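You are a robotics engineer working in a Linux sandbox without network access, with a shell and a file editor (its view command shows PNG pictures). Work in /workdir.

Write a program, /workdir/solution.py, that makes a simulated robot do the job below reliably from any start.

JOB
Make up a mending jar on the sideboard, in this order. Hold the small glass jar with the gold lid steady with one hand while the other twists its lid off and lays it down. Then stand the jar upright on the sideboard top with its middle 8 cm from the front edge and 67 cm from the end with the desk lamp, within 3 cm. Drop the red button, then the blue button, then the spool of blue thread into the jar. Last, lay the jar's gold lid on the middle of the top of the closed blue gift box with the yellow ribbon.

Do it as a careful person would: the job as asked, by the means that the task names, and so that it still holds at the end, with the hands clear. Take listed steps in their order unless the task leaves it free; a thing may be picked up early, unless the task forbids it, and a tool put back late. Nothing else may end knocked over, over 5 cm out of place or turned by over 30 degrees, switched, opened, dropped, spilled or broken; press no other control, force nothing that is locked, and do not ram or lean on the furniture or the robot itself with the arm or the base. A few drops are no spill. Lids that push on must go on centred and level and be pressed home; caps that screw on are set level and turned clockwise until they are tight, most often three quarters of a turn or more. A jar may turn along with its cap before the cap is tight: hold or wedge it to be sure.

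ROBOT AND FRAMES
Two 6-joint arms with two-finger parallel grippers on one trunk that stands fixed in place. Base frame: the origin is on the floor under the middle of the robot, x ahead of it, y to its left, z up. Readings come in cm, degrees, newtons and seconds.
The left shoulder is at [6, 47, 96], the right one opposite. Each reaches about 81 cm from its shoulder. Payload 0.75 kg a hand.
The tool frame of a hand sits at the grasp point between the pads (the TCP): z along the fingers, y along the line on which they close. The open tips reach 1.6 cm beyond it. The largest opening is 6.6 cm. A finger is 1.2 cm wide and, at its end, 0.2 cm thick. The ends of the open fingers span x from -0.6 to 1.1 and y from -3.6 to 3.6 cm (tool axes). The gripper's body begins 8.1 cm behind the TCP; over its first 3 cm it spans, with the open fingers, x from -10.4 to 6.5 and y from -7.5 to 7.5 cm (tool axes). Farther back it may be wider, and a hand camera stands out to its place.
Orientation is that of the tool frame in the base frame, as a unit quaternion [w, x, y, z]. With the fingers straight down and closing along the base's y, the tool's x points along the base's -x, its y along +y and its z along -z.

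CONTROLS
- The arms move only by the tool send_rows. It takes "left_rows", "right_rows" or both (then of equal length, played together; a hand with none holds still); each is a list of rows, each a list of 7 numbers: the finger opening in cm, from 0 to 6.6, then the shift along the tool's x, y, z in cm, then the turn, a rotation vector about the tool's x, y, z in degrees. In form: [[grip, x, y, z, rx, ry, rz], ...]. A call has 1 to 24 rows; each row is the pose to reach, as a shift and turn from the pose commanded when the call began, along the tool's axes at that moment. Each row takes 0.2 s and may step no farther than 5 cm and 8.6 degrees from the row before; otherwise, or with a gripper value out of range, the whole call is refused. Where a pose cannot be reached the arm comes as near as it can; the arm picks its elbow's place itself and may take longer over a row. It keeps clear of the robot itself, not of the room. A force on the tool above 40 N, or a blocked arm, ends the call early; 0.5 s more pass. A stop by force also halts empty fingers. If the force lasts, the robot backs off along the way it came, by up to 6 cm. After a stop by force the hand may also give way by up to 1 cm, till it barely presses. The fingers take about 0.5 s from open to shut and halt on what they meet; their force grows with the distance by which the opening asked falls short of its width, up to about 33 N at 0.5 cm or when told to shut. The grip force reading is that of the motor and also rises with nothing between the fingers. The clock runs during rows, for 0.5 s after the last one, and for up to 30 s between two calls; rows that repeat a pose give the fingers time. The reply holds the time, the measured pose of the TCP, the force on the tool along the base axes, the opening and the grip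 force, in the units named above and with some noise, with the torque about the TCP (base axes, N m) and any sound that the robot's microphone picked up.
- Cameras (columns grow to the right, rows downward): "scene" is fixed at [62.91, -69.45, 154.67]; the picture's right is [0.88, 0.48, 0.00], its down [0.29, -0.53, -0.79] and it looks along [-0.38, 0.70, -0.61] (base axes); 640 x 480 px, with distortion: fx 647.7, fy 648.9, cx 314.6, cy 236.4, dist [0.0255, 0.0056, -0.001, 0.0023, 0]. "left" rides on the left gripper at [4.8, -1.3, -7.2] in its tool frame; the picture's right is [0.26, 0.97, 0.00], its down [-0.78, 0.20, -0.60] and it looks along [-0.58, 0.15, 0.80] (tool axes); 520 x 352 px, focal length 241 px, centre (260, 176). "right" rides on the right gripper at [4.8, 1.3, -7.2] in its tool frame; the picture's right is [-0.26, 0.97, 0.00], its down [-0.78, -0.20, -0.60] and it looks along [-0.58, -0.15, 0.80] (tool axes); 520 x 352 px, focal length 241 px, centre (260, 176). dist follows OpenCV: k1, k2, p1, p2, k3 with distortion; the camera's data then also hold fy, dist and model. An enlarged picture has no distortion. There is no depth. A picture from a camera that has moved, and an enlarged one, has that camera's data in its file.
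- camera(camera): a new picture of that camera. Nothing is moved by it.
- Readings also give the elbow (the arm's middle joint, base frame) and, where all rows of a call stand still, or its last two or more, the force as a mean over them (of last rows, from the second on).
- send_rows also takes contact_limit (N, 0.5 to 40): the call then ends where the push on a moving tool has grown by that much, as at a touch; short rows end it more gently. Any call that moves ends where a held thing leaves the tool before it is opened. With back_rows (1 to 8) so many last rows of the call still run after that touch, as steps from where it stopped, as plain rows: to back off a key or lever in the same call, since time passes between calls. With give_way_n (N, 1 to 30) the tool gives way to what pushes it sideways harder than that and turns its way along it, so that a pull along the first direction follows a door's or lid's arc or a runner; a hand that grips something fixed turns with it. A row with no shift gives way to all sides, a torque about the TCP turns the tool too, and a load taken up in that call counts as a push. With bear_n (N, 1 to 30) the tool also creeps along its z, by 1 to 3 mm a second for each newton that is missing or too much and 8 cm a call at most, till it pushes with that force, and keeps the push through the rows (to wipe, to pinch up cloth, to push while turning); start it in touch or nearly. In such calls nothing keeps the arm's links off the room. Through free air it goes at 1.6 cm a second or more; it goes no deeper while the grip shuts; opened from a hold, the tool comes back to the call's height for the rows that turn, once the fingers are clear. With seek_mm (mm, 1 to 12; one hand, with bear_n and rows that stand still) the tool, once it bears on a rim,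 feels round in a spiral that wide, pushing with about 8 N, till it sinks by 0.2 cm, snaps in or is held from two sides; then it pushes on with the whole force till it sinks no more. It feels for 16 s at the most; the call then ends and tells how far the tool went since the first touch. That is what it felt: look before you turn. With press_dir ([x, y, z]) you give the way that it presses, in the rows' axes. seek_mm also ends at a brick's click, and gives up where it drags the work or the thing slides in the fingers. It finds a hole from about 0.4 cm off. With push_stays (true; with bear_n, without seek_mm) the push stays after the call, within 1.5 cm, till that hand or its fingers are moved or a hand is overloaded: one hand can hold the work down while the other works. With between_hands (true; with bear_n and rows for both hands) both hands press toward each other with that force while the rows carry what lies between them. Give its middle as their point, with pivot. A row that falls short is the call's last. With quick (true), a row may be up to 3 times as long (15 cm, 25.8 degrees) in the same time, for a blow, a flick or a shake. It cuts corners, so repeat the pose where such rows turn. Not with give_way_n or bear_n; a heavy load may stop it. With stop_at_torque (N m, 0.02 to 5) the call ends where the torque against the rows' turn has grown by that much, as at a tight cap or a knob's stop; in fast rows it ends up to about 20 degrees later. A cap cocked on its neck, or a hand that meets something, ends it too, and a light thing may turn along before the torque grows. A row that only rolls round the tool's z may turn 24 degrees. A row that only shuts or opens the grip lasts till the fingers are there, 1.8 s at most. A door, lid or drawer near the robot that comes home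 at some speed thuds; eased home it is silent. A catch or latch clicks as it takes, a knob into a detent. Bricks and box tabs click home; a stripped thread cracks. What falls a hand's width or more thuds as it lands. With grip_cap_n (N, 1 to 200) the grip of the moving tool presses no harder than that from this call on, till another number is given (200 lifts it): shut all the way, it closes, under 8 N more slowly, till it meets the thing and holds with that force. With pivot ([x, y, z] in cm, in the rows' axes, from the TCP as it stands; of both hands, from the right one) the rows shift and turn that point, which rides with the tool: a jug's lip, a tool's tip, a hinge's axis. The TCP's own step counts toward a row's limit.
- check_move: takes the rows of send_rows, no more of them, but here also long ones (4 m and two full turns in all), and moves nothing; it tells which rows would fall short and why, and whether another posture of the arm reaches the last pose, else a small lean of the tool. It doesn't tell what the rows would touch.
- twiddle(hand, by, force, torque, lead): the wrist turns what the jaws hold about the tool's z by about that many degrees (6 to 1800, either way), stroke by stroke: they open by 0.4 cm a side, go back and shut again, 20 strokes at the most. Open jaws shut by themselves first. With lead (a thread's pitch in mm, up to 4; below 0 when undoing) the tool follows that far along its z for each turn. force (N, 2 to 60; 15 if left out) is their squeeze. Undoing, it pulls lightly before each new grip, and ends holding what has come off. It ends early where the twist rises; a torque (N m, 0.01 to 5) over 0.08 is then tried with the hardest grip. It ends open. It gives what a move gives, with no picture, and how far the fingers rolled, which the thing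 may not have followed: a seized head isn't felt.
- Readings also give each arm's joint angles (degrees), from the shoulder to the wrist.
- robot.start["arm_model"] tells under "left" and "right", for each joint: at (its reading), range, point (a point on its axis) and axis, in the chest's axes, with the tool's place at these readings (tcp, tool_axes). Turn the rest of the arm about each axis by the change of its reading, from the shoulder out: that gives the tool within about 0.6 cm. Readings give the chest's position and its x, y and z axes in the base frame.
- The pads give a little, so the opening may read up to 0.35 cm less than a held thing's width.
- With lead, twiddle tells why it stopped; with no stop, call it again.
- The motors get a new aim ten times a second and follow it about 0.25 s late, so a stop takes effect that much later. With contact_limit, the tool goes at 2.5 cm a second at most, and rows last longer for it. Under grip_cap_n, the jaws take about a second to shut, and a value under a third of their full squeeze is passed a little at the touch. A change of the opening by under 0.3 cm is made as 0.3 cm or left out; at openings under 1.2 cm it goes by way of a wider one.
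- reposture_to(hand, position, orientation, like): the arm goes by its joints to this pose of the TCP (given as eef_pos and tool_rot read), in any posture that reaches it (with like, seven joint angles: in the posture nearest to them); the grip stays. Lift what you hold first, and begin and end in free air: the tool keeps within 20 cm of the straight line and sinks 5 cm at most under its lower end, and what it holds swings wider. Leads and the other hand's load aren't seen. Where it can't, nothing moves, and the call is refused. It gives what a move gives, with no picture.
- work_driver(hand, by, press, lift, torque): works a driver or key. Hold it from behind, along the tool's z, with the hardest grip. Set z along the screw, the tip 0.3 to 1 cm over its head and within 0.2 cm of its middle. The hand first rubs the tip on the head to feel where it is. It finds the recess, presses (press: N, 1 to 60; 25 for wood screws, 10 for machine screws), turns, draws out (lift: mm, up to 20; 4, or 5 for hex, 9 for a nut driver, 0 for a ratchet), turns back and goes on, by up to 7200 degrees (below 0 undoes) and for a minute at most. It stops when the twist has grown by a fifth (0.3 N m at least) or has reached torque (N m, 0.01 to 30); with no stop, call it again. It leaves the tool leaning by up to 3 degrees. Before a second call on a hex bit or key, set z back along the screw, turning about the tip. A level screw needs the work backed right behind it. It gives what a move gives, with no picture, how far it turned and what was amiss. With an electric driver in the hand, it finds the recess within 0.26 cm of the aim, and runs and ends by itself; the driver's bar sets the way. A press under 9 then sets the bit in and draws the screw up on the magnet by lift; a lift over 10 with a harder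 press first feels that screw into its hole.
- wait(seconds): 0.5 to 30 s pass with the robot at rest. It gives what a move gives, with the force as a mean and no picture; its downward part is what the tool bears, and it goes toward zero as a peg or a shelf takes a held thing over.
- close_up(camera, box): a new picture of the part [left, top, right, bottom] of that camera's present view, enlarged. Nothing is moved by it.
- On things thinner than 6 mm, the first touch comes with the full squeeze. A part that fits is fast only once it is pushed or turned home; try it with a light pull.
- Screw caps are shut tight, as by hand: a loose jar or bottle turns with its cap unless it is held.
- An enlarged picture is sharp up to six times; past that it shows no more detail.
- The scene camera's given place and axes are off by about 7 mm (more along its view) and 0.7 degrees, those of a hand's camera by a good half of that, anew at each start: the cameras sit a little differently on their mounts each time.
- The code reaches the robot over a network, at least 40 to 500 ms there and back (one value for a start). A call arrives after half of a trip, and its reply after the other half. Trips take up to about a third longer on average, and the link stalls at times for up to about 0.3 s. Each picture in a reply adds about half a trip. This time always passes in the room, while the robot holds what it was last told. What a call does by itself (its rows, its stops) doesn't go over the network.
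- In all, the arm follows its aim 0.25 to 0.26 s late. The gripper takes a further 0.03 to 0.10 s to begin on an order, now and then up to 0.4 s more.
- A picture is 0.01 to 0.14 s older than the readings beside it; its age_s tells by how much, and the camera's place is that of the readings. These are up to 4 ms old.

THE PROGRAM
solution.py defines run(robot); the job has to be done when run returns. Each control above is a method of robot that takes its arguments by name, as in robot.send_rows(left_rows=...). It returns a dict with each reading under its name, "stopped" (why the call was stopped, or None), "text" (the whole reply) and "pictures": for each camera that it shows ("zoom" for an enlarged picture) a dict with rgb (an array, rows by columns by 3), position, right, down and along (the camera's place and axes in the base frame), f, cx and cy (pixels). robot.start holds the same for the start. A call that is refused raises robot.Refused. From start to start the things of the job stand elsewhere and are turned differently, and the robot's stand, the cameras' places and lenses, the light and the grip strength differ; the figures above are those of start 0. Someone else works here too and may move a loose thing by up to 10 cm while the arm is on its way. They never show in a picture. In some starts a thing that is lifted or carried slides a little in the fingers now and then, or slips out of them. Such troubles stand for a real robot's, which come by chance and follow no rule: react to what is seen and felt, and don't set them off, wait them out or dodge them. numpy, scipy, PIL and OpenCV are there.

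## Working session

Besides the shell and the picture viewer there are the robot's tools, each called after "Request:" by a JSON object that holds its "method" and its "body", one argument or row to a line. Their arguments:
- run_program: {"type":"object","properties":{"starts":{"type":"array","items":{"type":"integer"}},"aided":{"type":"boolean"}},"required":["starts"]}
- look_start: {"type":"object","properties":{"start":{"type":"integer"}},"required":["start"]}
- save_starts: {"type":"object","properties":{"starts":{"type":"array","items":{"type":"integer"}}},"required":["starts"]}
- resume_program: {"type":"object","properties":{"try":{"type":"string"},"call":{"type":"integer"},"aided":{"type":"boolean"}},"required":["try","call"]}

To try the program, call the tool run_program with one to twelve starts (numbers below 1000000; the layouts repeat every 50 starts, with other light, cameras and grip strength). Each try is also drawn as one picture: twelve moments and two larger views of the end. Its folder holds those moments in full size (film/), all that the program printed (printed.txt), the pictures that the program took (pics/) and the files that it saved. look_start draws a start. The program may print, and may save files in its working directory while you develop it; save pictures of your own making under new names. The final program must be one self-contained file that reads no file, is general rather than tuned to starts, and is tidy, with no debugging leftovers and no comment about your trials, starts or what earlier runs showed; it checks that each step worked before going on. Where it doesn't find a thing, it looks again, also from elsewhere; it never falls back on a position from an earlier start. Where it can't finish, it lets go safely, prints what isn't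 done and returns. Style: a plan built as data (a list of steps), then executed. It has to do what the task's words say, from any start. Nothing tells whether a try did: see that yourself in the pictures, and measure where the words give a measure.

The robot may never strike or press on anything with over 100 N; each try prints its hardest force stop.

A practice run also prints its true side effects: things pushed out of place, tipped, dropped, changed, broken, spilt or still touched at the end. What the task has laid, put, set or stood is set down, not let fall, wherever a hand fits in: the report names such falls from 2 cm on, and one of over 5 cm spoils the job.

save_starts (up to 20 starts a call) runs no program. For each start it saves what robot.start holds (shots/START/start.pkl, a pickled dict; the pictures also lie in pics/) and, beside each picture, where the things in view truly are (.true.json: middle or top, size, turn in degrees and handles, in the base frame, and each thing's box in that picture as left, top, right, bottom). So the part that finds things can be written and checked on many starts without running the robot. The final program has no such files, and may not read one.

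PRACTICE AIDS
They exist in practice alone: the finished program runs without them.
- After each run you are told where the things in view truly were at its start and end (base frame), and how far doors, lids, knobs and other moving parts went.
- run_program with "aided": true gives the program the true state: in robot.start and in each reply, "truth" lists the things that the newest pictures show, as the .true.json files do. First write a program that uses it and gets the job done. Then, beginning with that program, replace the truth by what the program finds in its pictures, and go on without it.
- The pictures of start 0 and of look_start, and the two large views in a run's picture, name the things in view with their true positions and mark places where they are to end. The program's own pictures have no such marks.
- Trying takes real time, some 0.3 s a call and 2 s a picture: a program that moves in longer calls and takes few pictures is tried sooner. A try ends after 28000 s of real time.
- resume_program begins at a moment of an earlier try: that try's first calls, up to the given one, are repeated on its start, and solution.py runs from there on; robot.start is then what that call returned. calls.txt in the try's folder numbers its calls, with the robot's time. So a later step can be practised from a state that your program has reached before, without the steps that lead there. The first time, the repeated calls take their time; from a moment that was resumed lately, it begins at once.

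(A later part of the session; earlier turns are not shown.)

View /workdir/dev/m1.png

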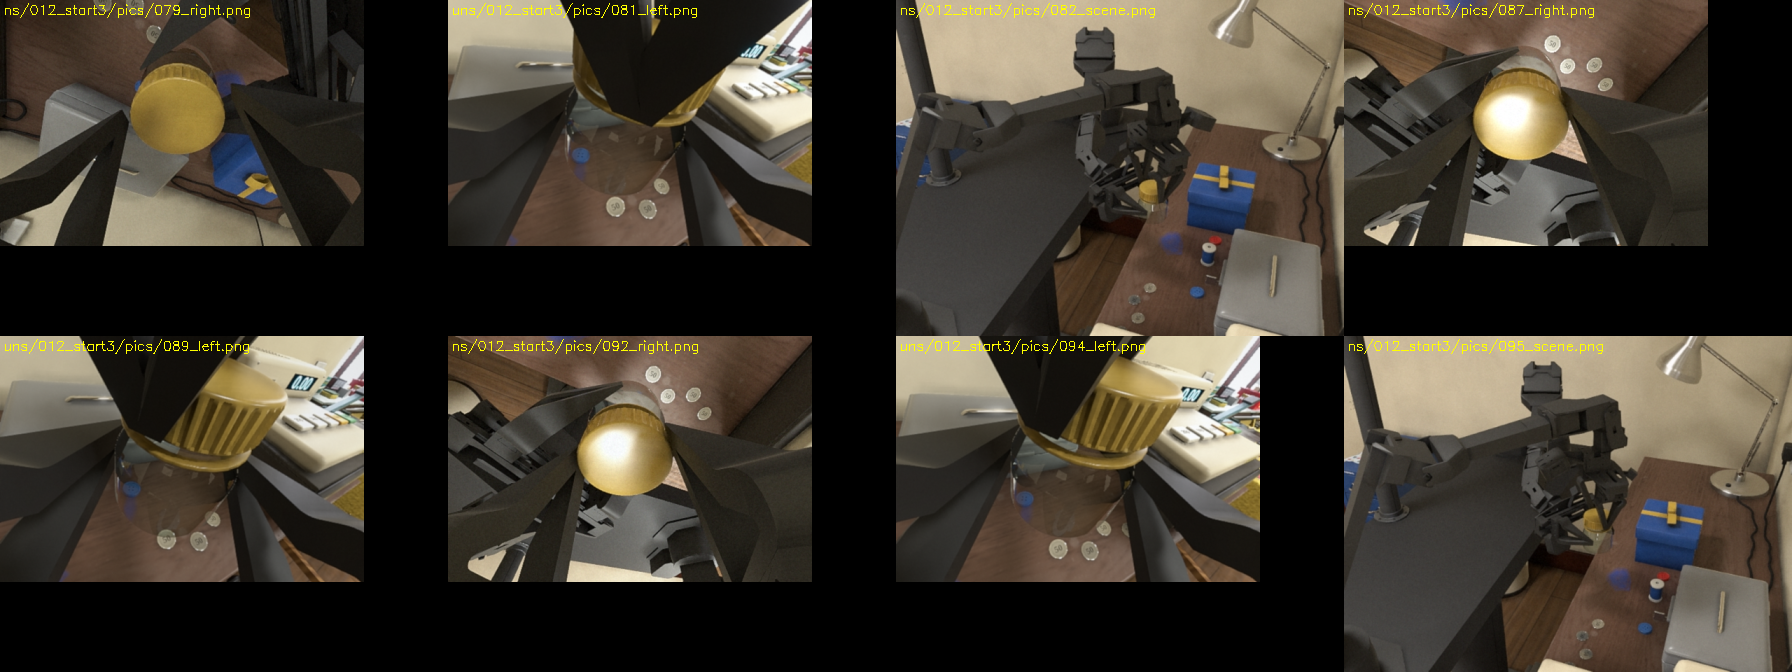

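```bash
cd /workdir; ls; ls src dev runs; wc -l src/*
```

```text
__pycache__
dev
pics
runs
shots
solution.py
src
start0
dev:
build.sh
cal.py
camerr.py
cols.py
e1.py
e2.py
e3.py
e5.py
e6.py
e7.py
e8.py
fitmodel.py
hook.py
lib0.py
m1.png
m2.png
m3.png
mont.py
off.py
pnp.py
search.py
search2.py
strip.py
t1.py
t2.py
t3.py
t4.py
t5.py
t6.py
t7.py
t8.py
t9.py
truth.py
v2.py
wire.py

runs:
002_start1
004_start0
005_start23
005_start4
006_start24
007_start0
008_start13
008_start5
009_start0
010_start0
011_start0
011_start13
012_start1
012_start2
012_start3
012_start4

src:
p1_geometry.py
p2_arm.py
p3_vision.py
p4_room.py
p5_survey.py
p6_job.py
  152 src/p1_geometry.py
  194 src/p2_arm.py
  301 src/p3_vision.py
   96 src/p4_room.py
  123 src/p5_survey.py
  137 src/p6_job.py
 1003 total
```

```bash
cd /workdir; cat src/p1_geometry.py src/p2_arm.py
```

```text
"""Make up a mending jar on the sideboard.

The robot first surveys the sideboard and, from the same pictures, works out how far its joint
readings and cameras are off. It then executes PLAN step by step. Every grasp is aimed with the
hand's own camera, and every step is checked before the next one begins.

Lengths are in cm and angles in degrees. A pose is a 4 x 4 matrix in the base frame.
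"""
from dataclasses import dataclass, field
from functools import cached_property

import cv2
import numpy as np
from scipy.optimize import least_squares
from scipy.spatial.transform import Rotation

# Sizes of the furniture and of the things of the job.
TOP_Z, TOP_DEPTH = 80.0, 42.0
BUTTON_R, BUTTON_H = 1.4, 0.5
SPOOL_R, SPOOL_H = 1.4, 4.3
LID_R, LID_H = 2.6, 1.6
JAR_R, JAR_H, CLOSED_JAR_H = 2.8, 6.4, 6.7
COLLAR_R, COLLAR_Z = 2.57, 4.6  # the gold ring round the jar's neck
GIFT_HALF, GIFT_H, BOW_H = 6.95, 9.9, 12.3

# The gripper, in tool axes: where its fingers end, and the middle and half width of their ends.
OPEN = 6.6
TIP_Z, TIP_X, TIP_HALF = 1.55, 0.3, 0.52

UP = np.array([0.0, 0.0, 1.0])


class Trouble(Exception):
    """A step cannot be finished."""


# ---------------------------------------------------------------- geometry

def turn(vector):
    """The rotation matrix of a rotation vector."""
    return cv2.Rodrigues(np.radians(np.asarray(vector, float)))[0]


def turn_of(matrix):
    """The rotation vector of a rotation matrix."""
    return Rotation.from_matrix(matrix[:3, :3]).as_rotvec(degrees=True)


def about_y(angle):
    return turn([0, angle, 0])


def about_z(angle):
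    return turn([0, 0, angle])


def pose_of(position=(0, 0, 0), axes=np.eye(3)):
    pose = np.eye(4)
    pose[:3, :3], pose[:3, 3] = axes, position
    return pose


def inverse(pose):
    return pose_of(-pose[:3, :3].T @ pose[:3, 3], pose[:3, :3].T)


def carry(pose, points):
    """Points given in a pose's frame, in the outer frame."""
    return np.asarray(points, float) @ pose[:3, :3].T + pose[:3, 3]


def shifted(pose, shift):
    return pose_of(pose[:3, 3] + shift, pose[:3, :3])


def backed(pose, distance):
    """A tool pose drawn back along its fingers."""
    return shifted(pose, -distance * pose[:3, 2])


def gap(one, other):
    """The distance and the angle between two poses."""
    cosine = (np.trace(one[:3, :3].T @ other[:3, :3]) - 1) / 2
    return norm(one[:3, 3] - other[:3, 3]), np.degrees(np.arccos(np.clip(cosine, -1, 1)))


def pointing(heading, lean, roll=0):
    """Tool axes with the fingers leaning from straight down toward a heading."""
    return about_z(heading) @ about_y(180 - lean) @ about_z(roll)


def norm(vectors):
    return np.linalg.norm(vectors, axis=-1)


def ramp(values, middle, width):
    """A soft step from 0 to 1."""
    return np.clip((values - middle) / width + 0.5, 0, 1)


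def ring(radius, z, count=36):
    angles = np.arange(count) * 2 * np.pi / count
    return np.c_[radius * np.cos(angles), radius * np.sin(angles), np.full(count, float(z))]


def disc(radius, low, high, bevel=0.06):
    """The corners of a cylinder with bevelled edges."""
    return np.concatenate([ring(radius - bevel, low), ring(radius, low + bevel),
                           ring(radius, high - bevel), ring(radius - bevel, high)])


def block(low, high, bevel=0.0):
    """The corners of a box with bevelled edges."""
    corners = np.array([[(low, high)[i >> k & 1][k] for k in range(3)] for i in range(8)], float)
    inward = bevel * np.sign(corners.mean(0) - corners)
    return np.concatenate([corners + inward * (1 - axis) for axis in np.eye(3)])


def grid(xs, ys, z):
    x, y = np.meshgrid(xs, ys, indexing="ij")
    return np.stack([x, y, np.full_like(x, z, dtype=float)], -1)



def nudge(six):
    """The pose of a small shift and turn."""
    return pose_of(six[:3], turn(six[3:]))


def moved(pose, six):
    """A pose shifted along, and turned in place about, the base axes."""
    return pose_of(pose[:3, 3] + six[:3], turn(six[3:]) @ pose[:3, :3])


def adjust(unknowns, misfits, tolerance):
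    """Change arrays in place so that the misfits are least; those far over `tolerance` count little.

    `unknowns` pairs each array with how far its values are likely to be from zero.
    """
    spreads = np.concatenate([np.broadcast_to(spread, len(array)) for array, spread in unknowns])
    values = np.concatenate([array for array, _ in unknowns])
    ends = np.cumsum([len(array) for array, _ in unknowns])[:-1]
    free = spreads > 0

    def weighed(x):
        values[free] = (x - 10) * spreads[free]
        for (array, _), part in zip(unknowns, np.split(values, ends)):
            array[:] = part
        off = misfits() / tolerance
        return np.r_[tolerance * np.sign(off) * np.sqrt(np.log1p(off**2)), x - 10]

    weighed(least_squares(weighed, values[free] / spreads[free] + 10, ftol=1e-3, max_nfev=15).x)

# ---------------------------------------------------------------- the arms

def finger(opening, side, margin=0.0):
    """The corners of one finger, in tool axes."""
    sections = [(1.53 + margin, -0.14, 0.81, -0.02, 0.29), (-2.5, -1.53, 1.69, 0.36, 1.88),
                (-4.8, -2.4, 2.3, 0.55, 2.75), (-7.6, -2.0, 2.0, 0.55, 2.6)]
    return np.array([(x, side * (opening / 2 + y), z) for z, left, right, inner, outer in sections
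                     for x in (left - margin, right + margin) for y in (inner - margin, outer + margin)])


class Arm:
    """One arm: its kinematics, the errors of its readings, and its motions.

    Poses given to and by an arm are true ones, that is, corrected for `offsets`.
    """

    JOINTS = [0, 1, 3, 4, 5, 6]
    STICTION = np.array([0.1, 0.95, 0.35, 0.08, 0.17, 0.08])  # how far each joint trails its aim

    def __init__(self, robot, side):
        self.robot, self.side = robot, side
        model = robot.start["arm_model"][side]
        chest = np.array(robot.start["chest position"])
        points = np.array(model["point"]) + chest
        tool = pose_of(model["tcp"] + chest, np.array(model["tool_axes"]).T)
        self.shoulder, elbow, wrist = points[1], points[3], points[5]
        self.links = norm(np.diff([self.shoulder, elbow, wrist, tool[:3, 3]], axis=0))
        self.sign = np.sign(model["axis"][0][2])
        self.limits = np.array(model["range"])[self.JOINTS].T
        self.crook = np.degrees(np.arcsin(6.0 / self.links[0]))  # the upper arm is cranked
        self.tool_to_camera = inverse(tool) @ camera_pose(robot.start["pictures"][side])
        self.offsets = np.zeros(6)  # true joint angles less their readings
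        self.mount = np.zeros(6)  # shift and turn of the camera from its stated place
        self.errors = [(self.offsets, (1.2, 0.6, 0.6, 3, 3, 3)),
                       (self.mount, (0.35, 0.35, 0.6, 0.35, 0.35, 0.35))]  # and their usual sizes
        self.grip = OPEN
        self.holds, self.held_at = None, np.eye(4)  # the name of a held thing, its pose in tool axes
        self.read(robot.start)
        self.aim, self.trail = self.joints.copy(), np.zeros(6)

    def forward(self, joints):
        waist, shoulder, elbow, roll, bend, twist = joints
        base = about_z(self.sign * waist)
        forearm = base @ about_y(shoulder + elbow)
        axes = forearm @ about_z(self.sign * roll) @ about_y(bend) @ about_z(self.sign * twist)
        along = np.array([(base @ about_y(shoulder + self.crook))[:, 2], forearm[:, 2], axes[:, 2]])
        return pose_of(self.shoulder + self.links @ along, axes)

    def stretch(self, poses):
        """How far the wrist is from the shoulder at these tool poses."""
        return norm(poses[..., :3, 3] - self.links[2] * poses[..., :3, 2] - self.shoulder)

    def solve(self, pose, like):
        """The joint angles for a pose that are nearest to `like`, or None if it is out of reach."""
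        upper, fore, hand = self.links
        wrist = pose[:3, 3] - hand * pose[:3, 2] - self.shoulder
        span = norm(wrist)
        if not 12 < span < upper + fore:
            return None
        waist = np.degrees(np.arctan2(wrist[1], wrist[0]))
        slope = np.degrees(np.arccos(wrist[2] / span))
        first = slope - np.degrees(np.arccos((upper**2 + span**2 - fore**2) / (2 * upper * span)))
        second = slope + np.degrees(np.arccos((fore**2 + span**2 - upper**2) / (2 * fore * span)))
        rest = (about_z(waist) @ about_y(second)).T @ pose[:3, :3]
        bend = np.degrees(np.arccos(np.clip(rest[2, 2], -1, 1)))
        roll = np.degrees(np.arctan2(rest[1, 2], rest[0, 2]))
        twist = np.degrees(np.arctan2(rest[2, 1], -rest[2, 0]))
        both = np.array([[self.sign * waist, first - self.crook, second - first + self.crook,
                          self.sign * (roll + flip), bend * way, self.sign * (twist + flip)]
                         for flip, way in ((0, 1), (180, -1))])
        both = (both + 180) % 360 - 180
        return min(both, key=lambda joints: np.abs(joints - like).sum())

    def within_limits(self, joints, spare=6):
        return bool(np.all((joints > self.limits[0] + spare) & (joints < self.limits[1] - spare)))

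    def posture(self, pose):
        """Comfortable joint angles for a pose, or None."""
        for like in (0.5 * self.true_joints, np.zeros(6)):
            joints = self.solve(pose, like)
            if joints is not None and self.within_limits(joints):
                return joints
        return None

    def drawn_in(self, pose, stretch=56.0):
        """A pose brought toward the shoulder, at its height, till it is in easy reach."""
        while self.stretch(pose) > stretch:
            pose = shifted(pose, 0.01 * (self.shoulder - pose[:3, 3]) * [1, 1, 0])
        return pose

    def heading_to(self, point):
        return np.degrees(np.arctan2(*(point - self.shoulder)[1::-1]))

    def read(self, reply):
        side = self.side
        axes = Rotation.from_quat(reply[side + "_tool_rot"], scalar_first=True).as_matrix()
        coarse = np.array(reply[side + "_joint angles"])[self.JOINTS]
        fine = self.solve(pose_of(reply[side + "_eef_pos"], axes), coarse)
        self.joints = fine if fine is not None and np.abs(fine - coarse).max() < 0.6 else coarse
        self.width = reply[side + "_width"]

    @property
    def true_joints(self):
        return self.joints + self.offsets

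    @property
    def pose(self):
        return self.forward(self.true_joints)

    @property
    def camera(self):
        """The pose of the hand's camera, in tool axes."""
        return self.tool_to_camera @ nudge(self.mount)

    def follow(self, path, **options):
        """Go through these true joint angles, one a row, leading each joint by what it trails.

        Returns whether the arm went all the way without a stop.
        """
        at = self.true_joints
        sag = self.aim - at - self.trail * self.STICTION
        aims, last = [], self.aim
        for joints in path:
            self.trail = np.clip(self.trail + (joints - at) / 0.05, -1, 1)
            aim, at = joints + sag + self.trail * self.STICTION, joints
            distance, angle = gap(self.forward(last), self.forward(aim))
            parts = int(max(distance / 4.5, angle / 8.0)) + 1
            aims += [last + (aim - last) * k / parts for k in range(1, parts + 1)]
            last = aim
        return all(self.send(aims[k:k + 24], **options) for k in range(0, len(aims), 24))

    def send(self, aims, **options):
        origin = inverse(self.forward(self.aim))
        steps = [origin @ self.forward(aim) for aim in aims]
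        rows = [[float(v) for v in (self.grip, *step[:3, 3], *turn_of(step))] for step in steps]
        reply = self.robot.send_rows(**{self.side + "_rows": rows}, **options)
        self.read(reply)
        self.aim = aims[-1]
        if reply["stopped"] and "commanded pose is now" in reply["text"]:
            self.aim, self.trail = self.joints.copy(), np.zeros(6)
        return not reply["stopped"]

    def line(self, start, target, step):
        """The joint angles along a straight way from joint angles `start` to a pose, or None."""
        origin = self.forward(start)
        distance, angle = gap(origin, target)
        swing = turn_of(inverse(origin) @ target)
        count = int(max(distance / step, angle / (2.5 * step))) + 1
        path = [start]
        for share in np.arange(1, count + 1) / count:
            position = origin[:3, 3] + share * (target - origin)[:3, 3]
            joints = self.solve(pose_of(position, origin[:3, :3] @ turn(share * swing)), path[-1])
            if joints is None or not self.within_limits(joints, 1):
                return None
            path.append(joints)
        return path[1:]

    def arc(self, start, end, step=3.0):
        """The joint angles along an even turn of all joints, eased in and out."""
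        samples = [self.forward(start + share * (end - start)) for share in np.linspace(0, 1, 9)]
        distance, angle = np.sum([gap(*pair) for pair in zip(samples, samples[1:])], axis=0)
        count = int(1.35 * max(distance / step, angle / (2.2 * step))) + 2
        shares = np.arange(1, count + 1) / count
        shares = 0.4 * shares + 0.6 * (1 - np.cos(np.pi * shares)) / 2
        return [start + share * (end - start) for share in shares]

    def move(self, target, step=1.5):
        """Go straight to a pose, `step` cm a row."""
        path = self.line(self.true_joints, target, step)
        if path is None:
            raise Trouble(f"the {self.side} hand cannot reach where it has to go")
        return self.follow(path)

    def settle(self, target, step=1.5, within=0.12):
        """Go straight to a pose and take out what friction and sag leave."""
        for attempt in range(6):
            distance, angle = gap(self.pose, target)
            if distance < within and angle < 1:
                break
            keep_axes = attempt > 0 and angle < 1
            self.move(pose_of(target[:3, 3], self.pose[:3, :3]) if keep_axes else target, step)
            D('   settle', attempt, self.pose[:3, 3] - target[:3, 3], gap(self.pose, target)[1].round(1))
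        return gap(self.pose, target)[0] < 4 * within

    def set_grip(self, opening, **options):
        """Open or shut the fingers where the hand is; returns the opening that they reach."""
        self.grip = float(np.clip(opening, 0, OPEN))
        self.send([self.aim] * 2, **options)
        return self.width

    def rest(self, seconds=0.5):
        self.read(self.robot.wait(seconds=seconds))
```

```bash
cd /workdir; cat src/p3_vision.py src/p4_room.py
```

```text
# ---------------------------------------------------------------- pictures

def camera_pose(picture):
    return pose_of(picture["position"],
                   np.column_stack([picture["right"], picture["down"], picture["along"]]))


def sample(image, pixels):
    """An image's values between its pixels; 0 outside."""
    flat = np.clip(pixels.reshape(-1, 2) - 0.5, -9, 9999).astype(np.float32)
    rows = np.pad(flat, ((0, 512 - len(flat) % 512), (0, 0))).reshape(-1, 512, 2)
    values = cv2.remap(image, rows, None, cv2.INTER_LINEAR).reshape(-1, *image.shape[2:])
    return values[:len(flat)].reshape(pixels.shape[:-1] + image.shape[2:])


class FixedCamera:
    def __init__(self):
        self.mount = np.zeros(6)
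        self.errors = [(self.mount, (0.5, 0.5, 0.9, 0.5, 0.5, 0.5))]


class View:
    """A picture without distortion, and where it was taken from. `owner` carries the camera."""

    def __init__(self, picture, owner):
        self.owner, self.stated = owner, camera_pose(picture)
        self.rgb, self.focal = picture["rgb"], picture["f"]
        self.centre = np.array([picture["cx"], picture["cy"]])
        if "dist" in picture:
            x, y = self.centre - 0.5
            lens, plain = (np.array([[self.focal, 0, x], [0, f, y], [0, 0, 1]])
                           for f in (picture["fy"], self.focal))
            self.rgb = cv2.undistort(self.rgb, lens, np.array(picture["dist"]), None, plain)
        self.on_hand = isinstance(owner, Arm)
        if self.on_hand:
            fine = owner.solve(self.stated @ inverse(owner.tool_to_camera), owner.joints)
            self.joints, self.width = owner.joints if fine is None else fine, owner.width

    @property
    def tool(self):
        return self.owner.forward(self.joints + self.owner.offsets)

    @property
    def pose(self):
        return self.tool @ self.owner.camera if self.on_hand else self.stated @ nudge(self.owner.mount)

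    def project(self, points, camera=None):
        local = carry(inverse(self.pose if camera is None else camera), points)
        return local[..., :2] / np.maximum(local[..., 2:], 0.3) * self.focal + self.centre

    def scale(self, point):
        """Pixels to the centimetre at a point."""
        return self.focal / norm(self.pose[:3, 3] - point)

    @cached_property
    def smooth(self):
        return cv2.GaussianBlur(self.rgb.astype(np.float32) / 255, (0, 0), 0.7)

    @cached_property
    def colours(self):
        """For each colour of the job, how much each pixel is of it, from 0 to 1."""
        hue, vivid, bright = cv2.split(cv2.cvtColor(self.smooth, cv2.COLOR_RGB2HSV))
        hue = (hue + 60) % 360 - 60

        def band(low, high):
            return ramp(hue, low, 4) * (1 - ramp(hue, high, 4))

        wood = band(0, 33) * ramp(vivid, 0.19, 0.08) * (1 - ramp(vivid, 0.58, 0.08))
        usual = np.median(bright[wood > 0.9]) if np.sum(wood > 0.9) > 500 else 0.35
        found = {
            "wood": wood * ramp(bright, 0.1, 0.06),
            "red": band(-15, 13) * ramp(vivid, 0.53, 0.1) * ramp(bright, 0.2, 0.1),
            "blue": band(200, 227) * ramp(vivid, 0.35, 0.12) * ramp(bright, 0.1, 0.08),
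            "stain": band(227, 300) * ramp(vivid, 0.12, 0.1),
            "gold": band(34, 55) * ramp(vivid, 0.46, 0.1) * ramp(bright, 0.22, 0.1),
            "white": (1 - ramp(vivid, 0.27, 0.1)) * ramp(bright, min(1.4 * usual, 0.7), 0.12),
        }
        found["blue or white"] = np.maximum(found["blue"], found["white"])
        found["no wood"] = 1 - found["wood"]
        found["bare"] = np.maximum(found["wood"], found["stain"])
        found["blue or gold"] = np.maximum(found["blue"], found["gold"])
        return found

    def clear(self, hiders=()):
        """1 where neither the hand's own fingers nor the convex `hiders` cover the picture."""
        covers = [self.project(corners) for corners in hiders]
        if self.on_hand:
            covers += [self.project(finger(self.width, side, 0.07), self.owner.camera)
                       for side in (-1, 1)]
        mask = self.rgb.any(axis=2).astype(np.float32)
        for pixels in covers:
            cv2.fillConvexPoly(mask, cv2.convexHull(np.clip(pixels, -2e4, 2e4).astype(np.int32)), 0)
        return mask


def find_edges(image, member, pixels, normals, reach):
    """Along each normal, the place within `reach` pixels where `member` ends, and how clearly."""
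    steps = np.arange(-reach - 4, reach + 4.1, 0.5)
    rays = pixels[:, None] + normals[:, None] * steps[:, None]
    belongs, values = sample(member, rays), sample(image, rays).reshape(*rays.shape[:2], -1)
    drop = belongs[:, :-8] - belongs[:, 8:]
    slope = norm(values[:, 5:-3] - values[:, 3:-5])
    rows = np.arange(len(pixels))[:, None]
    best = np.argmax((drop * slope)[:, 4:-4], 1)[:, None] + 4
    window = best + np.arange(-4, 5)
    weights = slope[rows, window] ** 3 + 1e-12
    offsets = np.sum(weights * steps[window + 4], 1) / weights.sum(1)
    return pixels + normals * offsets[:, None], drop[rows, best][:, 0]


def find_mount(views):
    """Find where a hand's camera truly sits, from the open fingers' edges in its pictures.

    Returns a function that gives the edges' misfit in pixels.
    """
    view, arm = views[0], views[0].owner
    light = np.mean([np.log(each.smooth[..., 0] + 0.03) for each in views], axis=0)
    points, normals = [], []
    for side in (-1, 1):
        corners = finger(view.width, side)[:8]
        pixels = view.project(corners, arm.camera)
        for one, other, last, count in ((3, 7, 0.8, 14), (0, 2, 0.9, 8), (0, 4, 0.8, 14)):
            shares = np.linspace(0.1, last, count)[:, None]
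            points.append(corners[one] + shares * (corners[other] - corners[one]))
            normal = (pixels[other] - pixels[one])[::-1] * [1, -1]
            normal *= np.sign(normal @ (pixels[one] - pixels.mean(0))) / norm(normal)
            normals.append(np.tile(normal, (count, 1)))
    points, normals = np.concatenate(points), np.concatenate(normals)
    inside = np.ones_like(light)

    def in_picture(pixels, margin):
        return sample(inside, pixels + margin * normals) * sample(inside, pixels - margin * normals) > 0.99

    blurred = cv2.GaussianBlur(light, (0, 0), 2)
    for step, count, margin in ((0.15, 10, 6), (0.05, 3, 3)):
        shifts = step * (np.indices([2 * count + 1] * 3).reshape(3, -1).T - count)
        pixels = view.project(carry(inverse(arm.camera), points) - shifts[:, None], np.eye(4))
        contrast = sample(blurred, pixels + margin * normals) - sample(blurred, pixels - margin * normals)
        score = np.sum(np.clip(contrast, -0.4, 0.4) * in_picture(pixels, margin), axis=1)
        arm.mount[:3] += shifts[score.argmax()]

    def misfit():
        return np.sum((view.project(points, arm.camera) - found) * normals, axis=1)[good]

    for reach in (5, 3):
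        pixels = view.project(points, arm.camera)
        found, drop = find_edges(light, -light, pixels, normals, reach)
        good = (drop > 0.2) & in_picture(pixels, reach + 5)
        adjust(arm.errors[1:], misfit, 1.0)
    return misfit


# ---------------------------------------------------------------- finding things

@dataclass
class Shape:
    """What a thing looks like, in a frame at the middle of its foot."""
    colour: str
    parts: list  # the corners of its convex parts
    marks: list  # (colour, points that show it)
    radius: float
    height: float
    low: float = 0.0  # where the part that shows begins

    @property
    def middle(self):
        return UP * (self.low + self.height) / 2


def button_shape(colour):
    return Shape(colour, [disc(BUTTON_R, 0, BUTTON_H, 0.1)], [(colour, ring(1.0, BUTTON_H, 10))],
                 BUTTON_R, BUTTON_H)


SHAPES = {
    "red button": button_shape("red"),
    "blue button": button_shape("blue"),
    "spool": Shape("blue or white", [disc(SPOOL_R, 0, 0.4), disc(SPOOL_R, SPOOL_H - 0.4, SPOOL_H)],
                   [("white", ring(0.9, SPOOL_H, 10)), ("blue", ring(0.5, 1.0, 6))], SPOOL_R, SPOOL_H),
    "lid": Shape("gold", [disc(LID_R, 0, LID_H, 0.1)],
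                 [("gold", np.r_[ring(2.2, LID_H, 12), ring(1.0, LID_H, 4)])], LID_R, LID_H),
    "closed jar": Shape("gold", [disc(LID_R, COLLAR_Z, CLOSED_JAR_H, 0.1)],
                        [("gold", np.r_[ring(2.2, CLOSED_JAR_H, 12), ring(1.0, CLOSED_JAR_H, 4)])],
                        LID_R, CLOSED_JAR_H, COLLAR_Z),
    "gift box": Shape("blue",
                      [block((-6.55, -6.55, 0), (6.55, 6.55, 7.2), 0.1),
                       block((-GIFT_HALF, -GIFT_HALF, 7.1), (GIFT_HALF, GIFT_HALF, GIFT_H), 0.2)],
                      [("blue or gold", np.r_[ring(6.3, GIFT_H, 16), ring(6.0, 0.7, 16)]),
                       ("blue", ring(5.5, GIFT_H, 8)[1::2]), ("gold", ring(0.3, BOW_H - 1, 4))],
                      GIFT_HALF * 1.42, GIFT_H),
    "cash box": Shape("no wood", [block((-8.3, -12.35, 0), (8.3, 12.35, 8.25), 0.85)], [], 15.0, 8.25),
}


def likeness(view, shape, places, hiders):
    """How much the picture looks as if the thing stood at each of these places, up to 1."""
    camera, clear = view.pose, view.clear(hiders)
    colour, points = shape.marks[0]
    near = cv2.dilate(view.colours[colour] * clear, np.ones((9, 9)))
    hints = sample(near, view.project(places[:, None] + points[::4], camera)).mean(1)
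    likely = np.flatnonzero(hints > 0.4)
    inside = np.ones(len(likely))
    for colour, points in shape.marks:
        pixels = view.project(places[likely, None] + points, camera)
        seen = np.maximum(sample(clear, pixels).mean(1), 0.7)
        inside = np.minimum(inside, sample(view.colours[colour] * clear, pixels).mean(1) / seen)
    middle = places[likely] + shape.middle
    sight = middle - camera[:3, 3]
    sight /= norm(sight)[:, None]
    across = np.cross(sight, UP + [1e-3, 0, 0])
    across /= norm(across)[:, None]
    wide = shape.radius + 0.45
    tall = shape.radius * np.abs(sight[:, 2]) + (shape.height - shape.low) / 2 * norm(sight[:, :2]) + 0.55
    halo = ring(1, 0, 16)
    around = (middle[:, None] + wide * halo[:, :1] * across[:, None]
              + (tall[:, None] * np.cross(sight, across))[:, None] * halo[:, 1:2])
    spill = view.colours["blue or white" if shape.colour == "blue" else shape.colour] * clear
    score = np.zeros(len(places))
    score[likely] = inside - sample(spill, view.project(around, camera)).mean(1)
    return np.maximum(score, 0)


def search(views, shape, middle, reach, hiders=()):
    """The place within `reach` of `middle`, at its height, that looks most like the thing.

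    Also returns the sum of its likeness in the views.
    """
    steps = np.arange(-reach, reach, max(0.3, shape.radius / 12))
    places = grid(middle[0] + steps, middle[1] + steps, middle[2]).reshape(-1, 3)
    score = sum(likeness(view, shape, places, hiders) for view in views)
    best = places[score.argmax()]
    peak = (score >= 0.92 * score.max()) & (norm(places - best) < shape.radius)
    return places[peak].mean(0), score.max()


@dataclass
class Outline:
    """Points on a thing's outline: in its own frame, as found in a view, and the normals there."""
    view: View
    points: np.ndarray
    pixels: np.ndarray
    normals: np.ndarray
    share: float  # of the whole outline

    def misfit(self, pose, camera=None):
        pixels = self.view.project(carry(pose, self.points), camera)
        return np.sum((pixels - self.pixels) * self.normals, axis=1)


def silhouette(view, parts, pose):
    """Evenly spread points on the joint outline of convex parts, their pixels and outward normals."""
    camera = view.pose
    corners = [np.clip(view.project(carry(pose, part), camera), -2e4, 2e4) for part in parts]
    orders = [cv2.convexHull(pixels.astype(np.float32), returnPoints=False)[:, 0] for pixels in corners]
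    hulls = [pixels[order].astype(np.float32) for pixels, order in zip(corners, orders)]
    found = []
    for part, order, hull in zip(parts, orders, hulls):
        edges = np.roll(hull, -1, axis=0) - hull
        ends = np.r_[0, np.cumsum(norm(edges))]
        count = int(np.clip(ends[-1] / 3, 12, 60))
        at = (np.arange(count) + 0.5) * ends[-1] / count
        points = np.column_stack([np.interp(at, ends, part[np.r_[order, order[0]], k]) for k in range(3)])
        edge = edges[np.searchsorted(ends, at) - 1]
        pixels = view.project(carry(pose, points), camera)
        free = [all(other is hull or cv2.pointPolygonTest(other, pixel, False) < 0 for other in hulls)
                for pixel in pixels]
        found.append(np.c_[points, pixels, edge[:, ::-1] * [1, -1] / (norm(edge)[:, None] + 1e-9)][free])
    return np.split(np.concatenate(found), [3, 5], axis=1)


def trace(view, shape, pose, reach, hiders=()):
    """The thing's outline in a view, looked for within `reach` cm of where `pose` puts it."""
    points, pixels, normals = silhouette(view, shape.parts, pose)
    reach = round(float(np.clip(reach * view.scale(pose[:3, 3]), 2, 40)))
    found, drop = find_edges(view.smooth, view.colours[shape.colour], pixels, normals, reach)
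    clear = view.clear(hiders)
    good = (drop > 0.5) & (sample(clear, found + 3 * normals) * sample(clear, found) > 0.99)
    return Outline(view, points[good], found[good], normals[good], good.mean())


def fit(views, shape, pose, leeway, reach=0.6, hiders=()):
    """The pose that fits the thing's outline best, and the share of the outline that bears it out.

    `leeway` is how far `pose` may be off along and about each base axis.
    """
    change = np.zeros(6)
    cameras = [view.pose for view in views]

    def misfits():
        now = moved(pose, change)
        return [outline.misfit(now, camera) for outline, camera in zip(outlines, cameras)]

    for narrowing in (1, 0.5, 0.25, 0.1):
        outlines = [trace(view, shape, moved(pose, change), reach * narrowing, hiders)
                    for view in views]
        adjust([(change, leeway)], lambda: np.concatenate(misfits()), 0.8 + 4 * narrowing)
    support = max(outline.share * np.sum(np.abs(off) < 1.5) / max(len(off), 1)
                  for outline, off in zip(outlines, misfits()))
    return moved(pose, change), support


# ---------------------------------------------------------------- keeping clear

@dataclass
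class Solid:
    """A box, or a cylinder about z, between two corners given in a frame."""
    frame: np.ndarray
    low: tuple
    high: tuple
    round: bool = False

    def distance(self, points):
        low, high = np.array(self.low), np.array(self.high)
        local = np.abs(carry(inverse(self.frame), points) - (low + high) / 2)
        half = (high - low) / 2
        if self.round:
            beyond = np.stack([norm(local[..., :2]) - half[0], local[..., 2] - half[2]], axis=-1)
        else:
            beyond = local - half
        return norm(np.maximum(beyond, 0)) + np.minimum(beyond.max(-1), 0)

    def skin(self, spacing):
        """Points spread over its faces."""
        if self.round:
            heights = np.linspace(self.low[2], self.high[2], int(self.high[2] / spacing) + 2)
            return carry(self.frame, np.concatenate([ring(self.high[0], z, 12) for z in heights]))
        axes = [np.linspace(a, b, int((b - a) / spacing) + 2) for a, b in zip(self.low, self.high)]
        points = np.stack(np.meshgrid(*axes), axis=-1).reshape(-1, 3)
        return carry(self.frame, points[np.any((points == self.low) | (points == self.high), axis=1)])


CYLINDERS = {"red button": (BUTTON_R, BUTTON_H), "blue button": (BUTTON_R, BUTTON_H),
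             "spool": (SPOOL_R, SPOOL_H), "lid": (LID_R, LID_H), "jar": (JAR_R, JAR_H),
             "closed jar": (JAR_R, CLOSED_JAR_H)}
BOXES = {
    "gift box": [((-6.55, -6.55, 0), (6.55, 6.55, 7.1)), ((-0.8, -4.7, GIFT_H), (0.8, 4.7, BOW_H)),
                 ((-GIFT_HALF, -GIFT_HALF, 7.1), (GIFT_HALF, GIFT_HALF, GIFT_H))],
    "cash box": [((-8.2, -12.2, 0), (8.2, 12.2, 8.2)), ((-0.8, -5.5, 8.2), (0.8, 5.5, 9.4)),
                 ((-12.0, -0.3, 2.6), (-8.2, 0.3, 4.7)), ((-8.9, -3.2, 5.4), (-8.2, 3.2, 6.8))],
    "till": [((-16.5, -17, 0), (16.5, 17, 15)), ((-2, -17, 15), (16.5, 17, 21))],
    "corner": [((0, -22, 0), (42, 0, 50)), ((42, -140, -80), (60, 0, 100))],  # lamp and wall
}
ROBOT_PLATE = Solid(np.eye(4), (-30, -65, 70), (20, 65, 83.5))


def solids_of(name, pose):
    if name in CYLINDERS:
        radius, height = CYLINDERS[name]
        return [Solid(pose, (-radius, -radius, 0), (radius, radius, height), round=True)]
    return [Solid(pose, low, high) for low, high in BOXES[name]]


def body_solids(arm, pose):
    """A gripper's rail, wrist and two cameras."""
    return [Solid(pose, (-2.7, -7.5, -10.7), (2.2, 7.5, -8.1)),
            Solid(pose, (-2.5, -2.5, -23), (2.5, 2.5, -10.7)),
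            Solid(pose @ arm.tool_to_camera, (-0.8, -0.8, -1.6), (0.8, 0.8, 0)),
            Solid(pose @ pose_of((-8.45, 0, -10.5), about_y(25)), (-2.3, -2.5, -2.6), (2.3, 2.5, 0))]


def finger_slices(opening):
    """The corners of cuts through both fingers, from the tips back."""
    slices = []
    for side in (-1, 1):
        sections = finger(opening, side).reshape(-1, 4, 3)
        slices.append([one + share * (other - one) for one, other in zip(sections, sections[1:])
                       for share in (0, 0.2, 0.45, 0.7)])
    return np.array(slices)


def hand_solids(arm):
    """A hand where it is now."""
    cuts = finger_slices(arm.width)
    pieces = [side[k:k + 3].reshape(-1, 3) for side in cuts for k in range(0, len(side) - 1, 2)]
    return body_solids(arm, arm.pose) + [Solid(arm.pose, each.min(0), each.max(0)) for each in pieces]


def hand_points(arm, opening):
    """Points spread over a hand and what it holds, in tool axes."""
    cuts = finger_slices(opening)
    solids = body_solids(arm, np.eye(4)) + (solids_of(arm.holds, arm.held_at) if arm.holds else [])
    return np.concatenate([cuts.reshape(-1, 3), cuts[:, :, 1::2].mean(2).reshape(-1, 3)]
                          + [solid.skin(1.8) for solid in solids])


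def clearance(poses, points, solids):
    """For each tool pose, how far the points stay from the solids, and the hand from the top."""
    poses = np.array(poses)
    placed = points @ poses[:, :3, :3].transpose(0, 2, 1) + poses[:, None, :3, 3]
    least = np.minimum(placed[:, points[:, 2] < -3.5, 2].min(1) - TOP_Z, 5.0)
    for solid in solids:
        near = solid.distance(poses[:, :3, 3] - 9 * poses[:, :3, 2]) < 21
        if near.any():
            least[near] = np.minimum(least[near], solid.distance(placed[near]).min(1))
    return least
```

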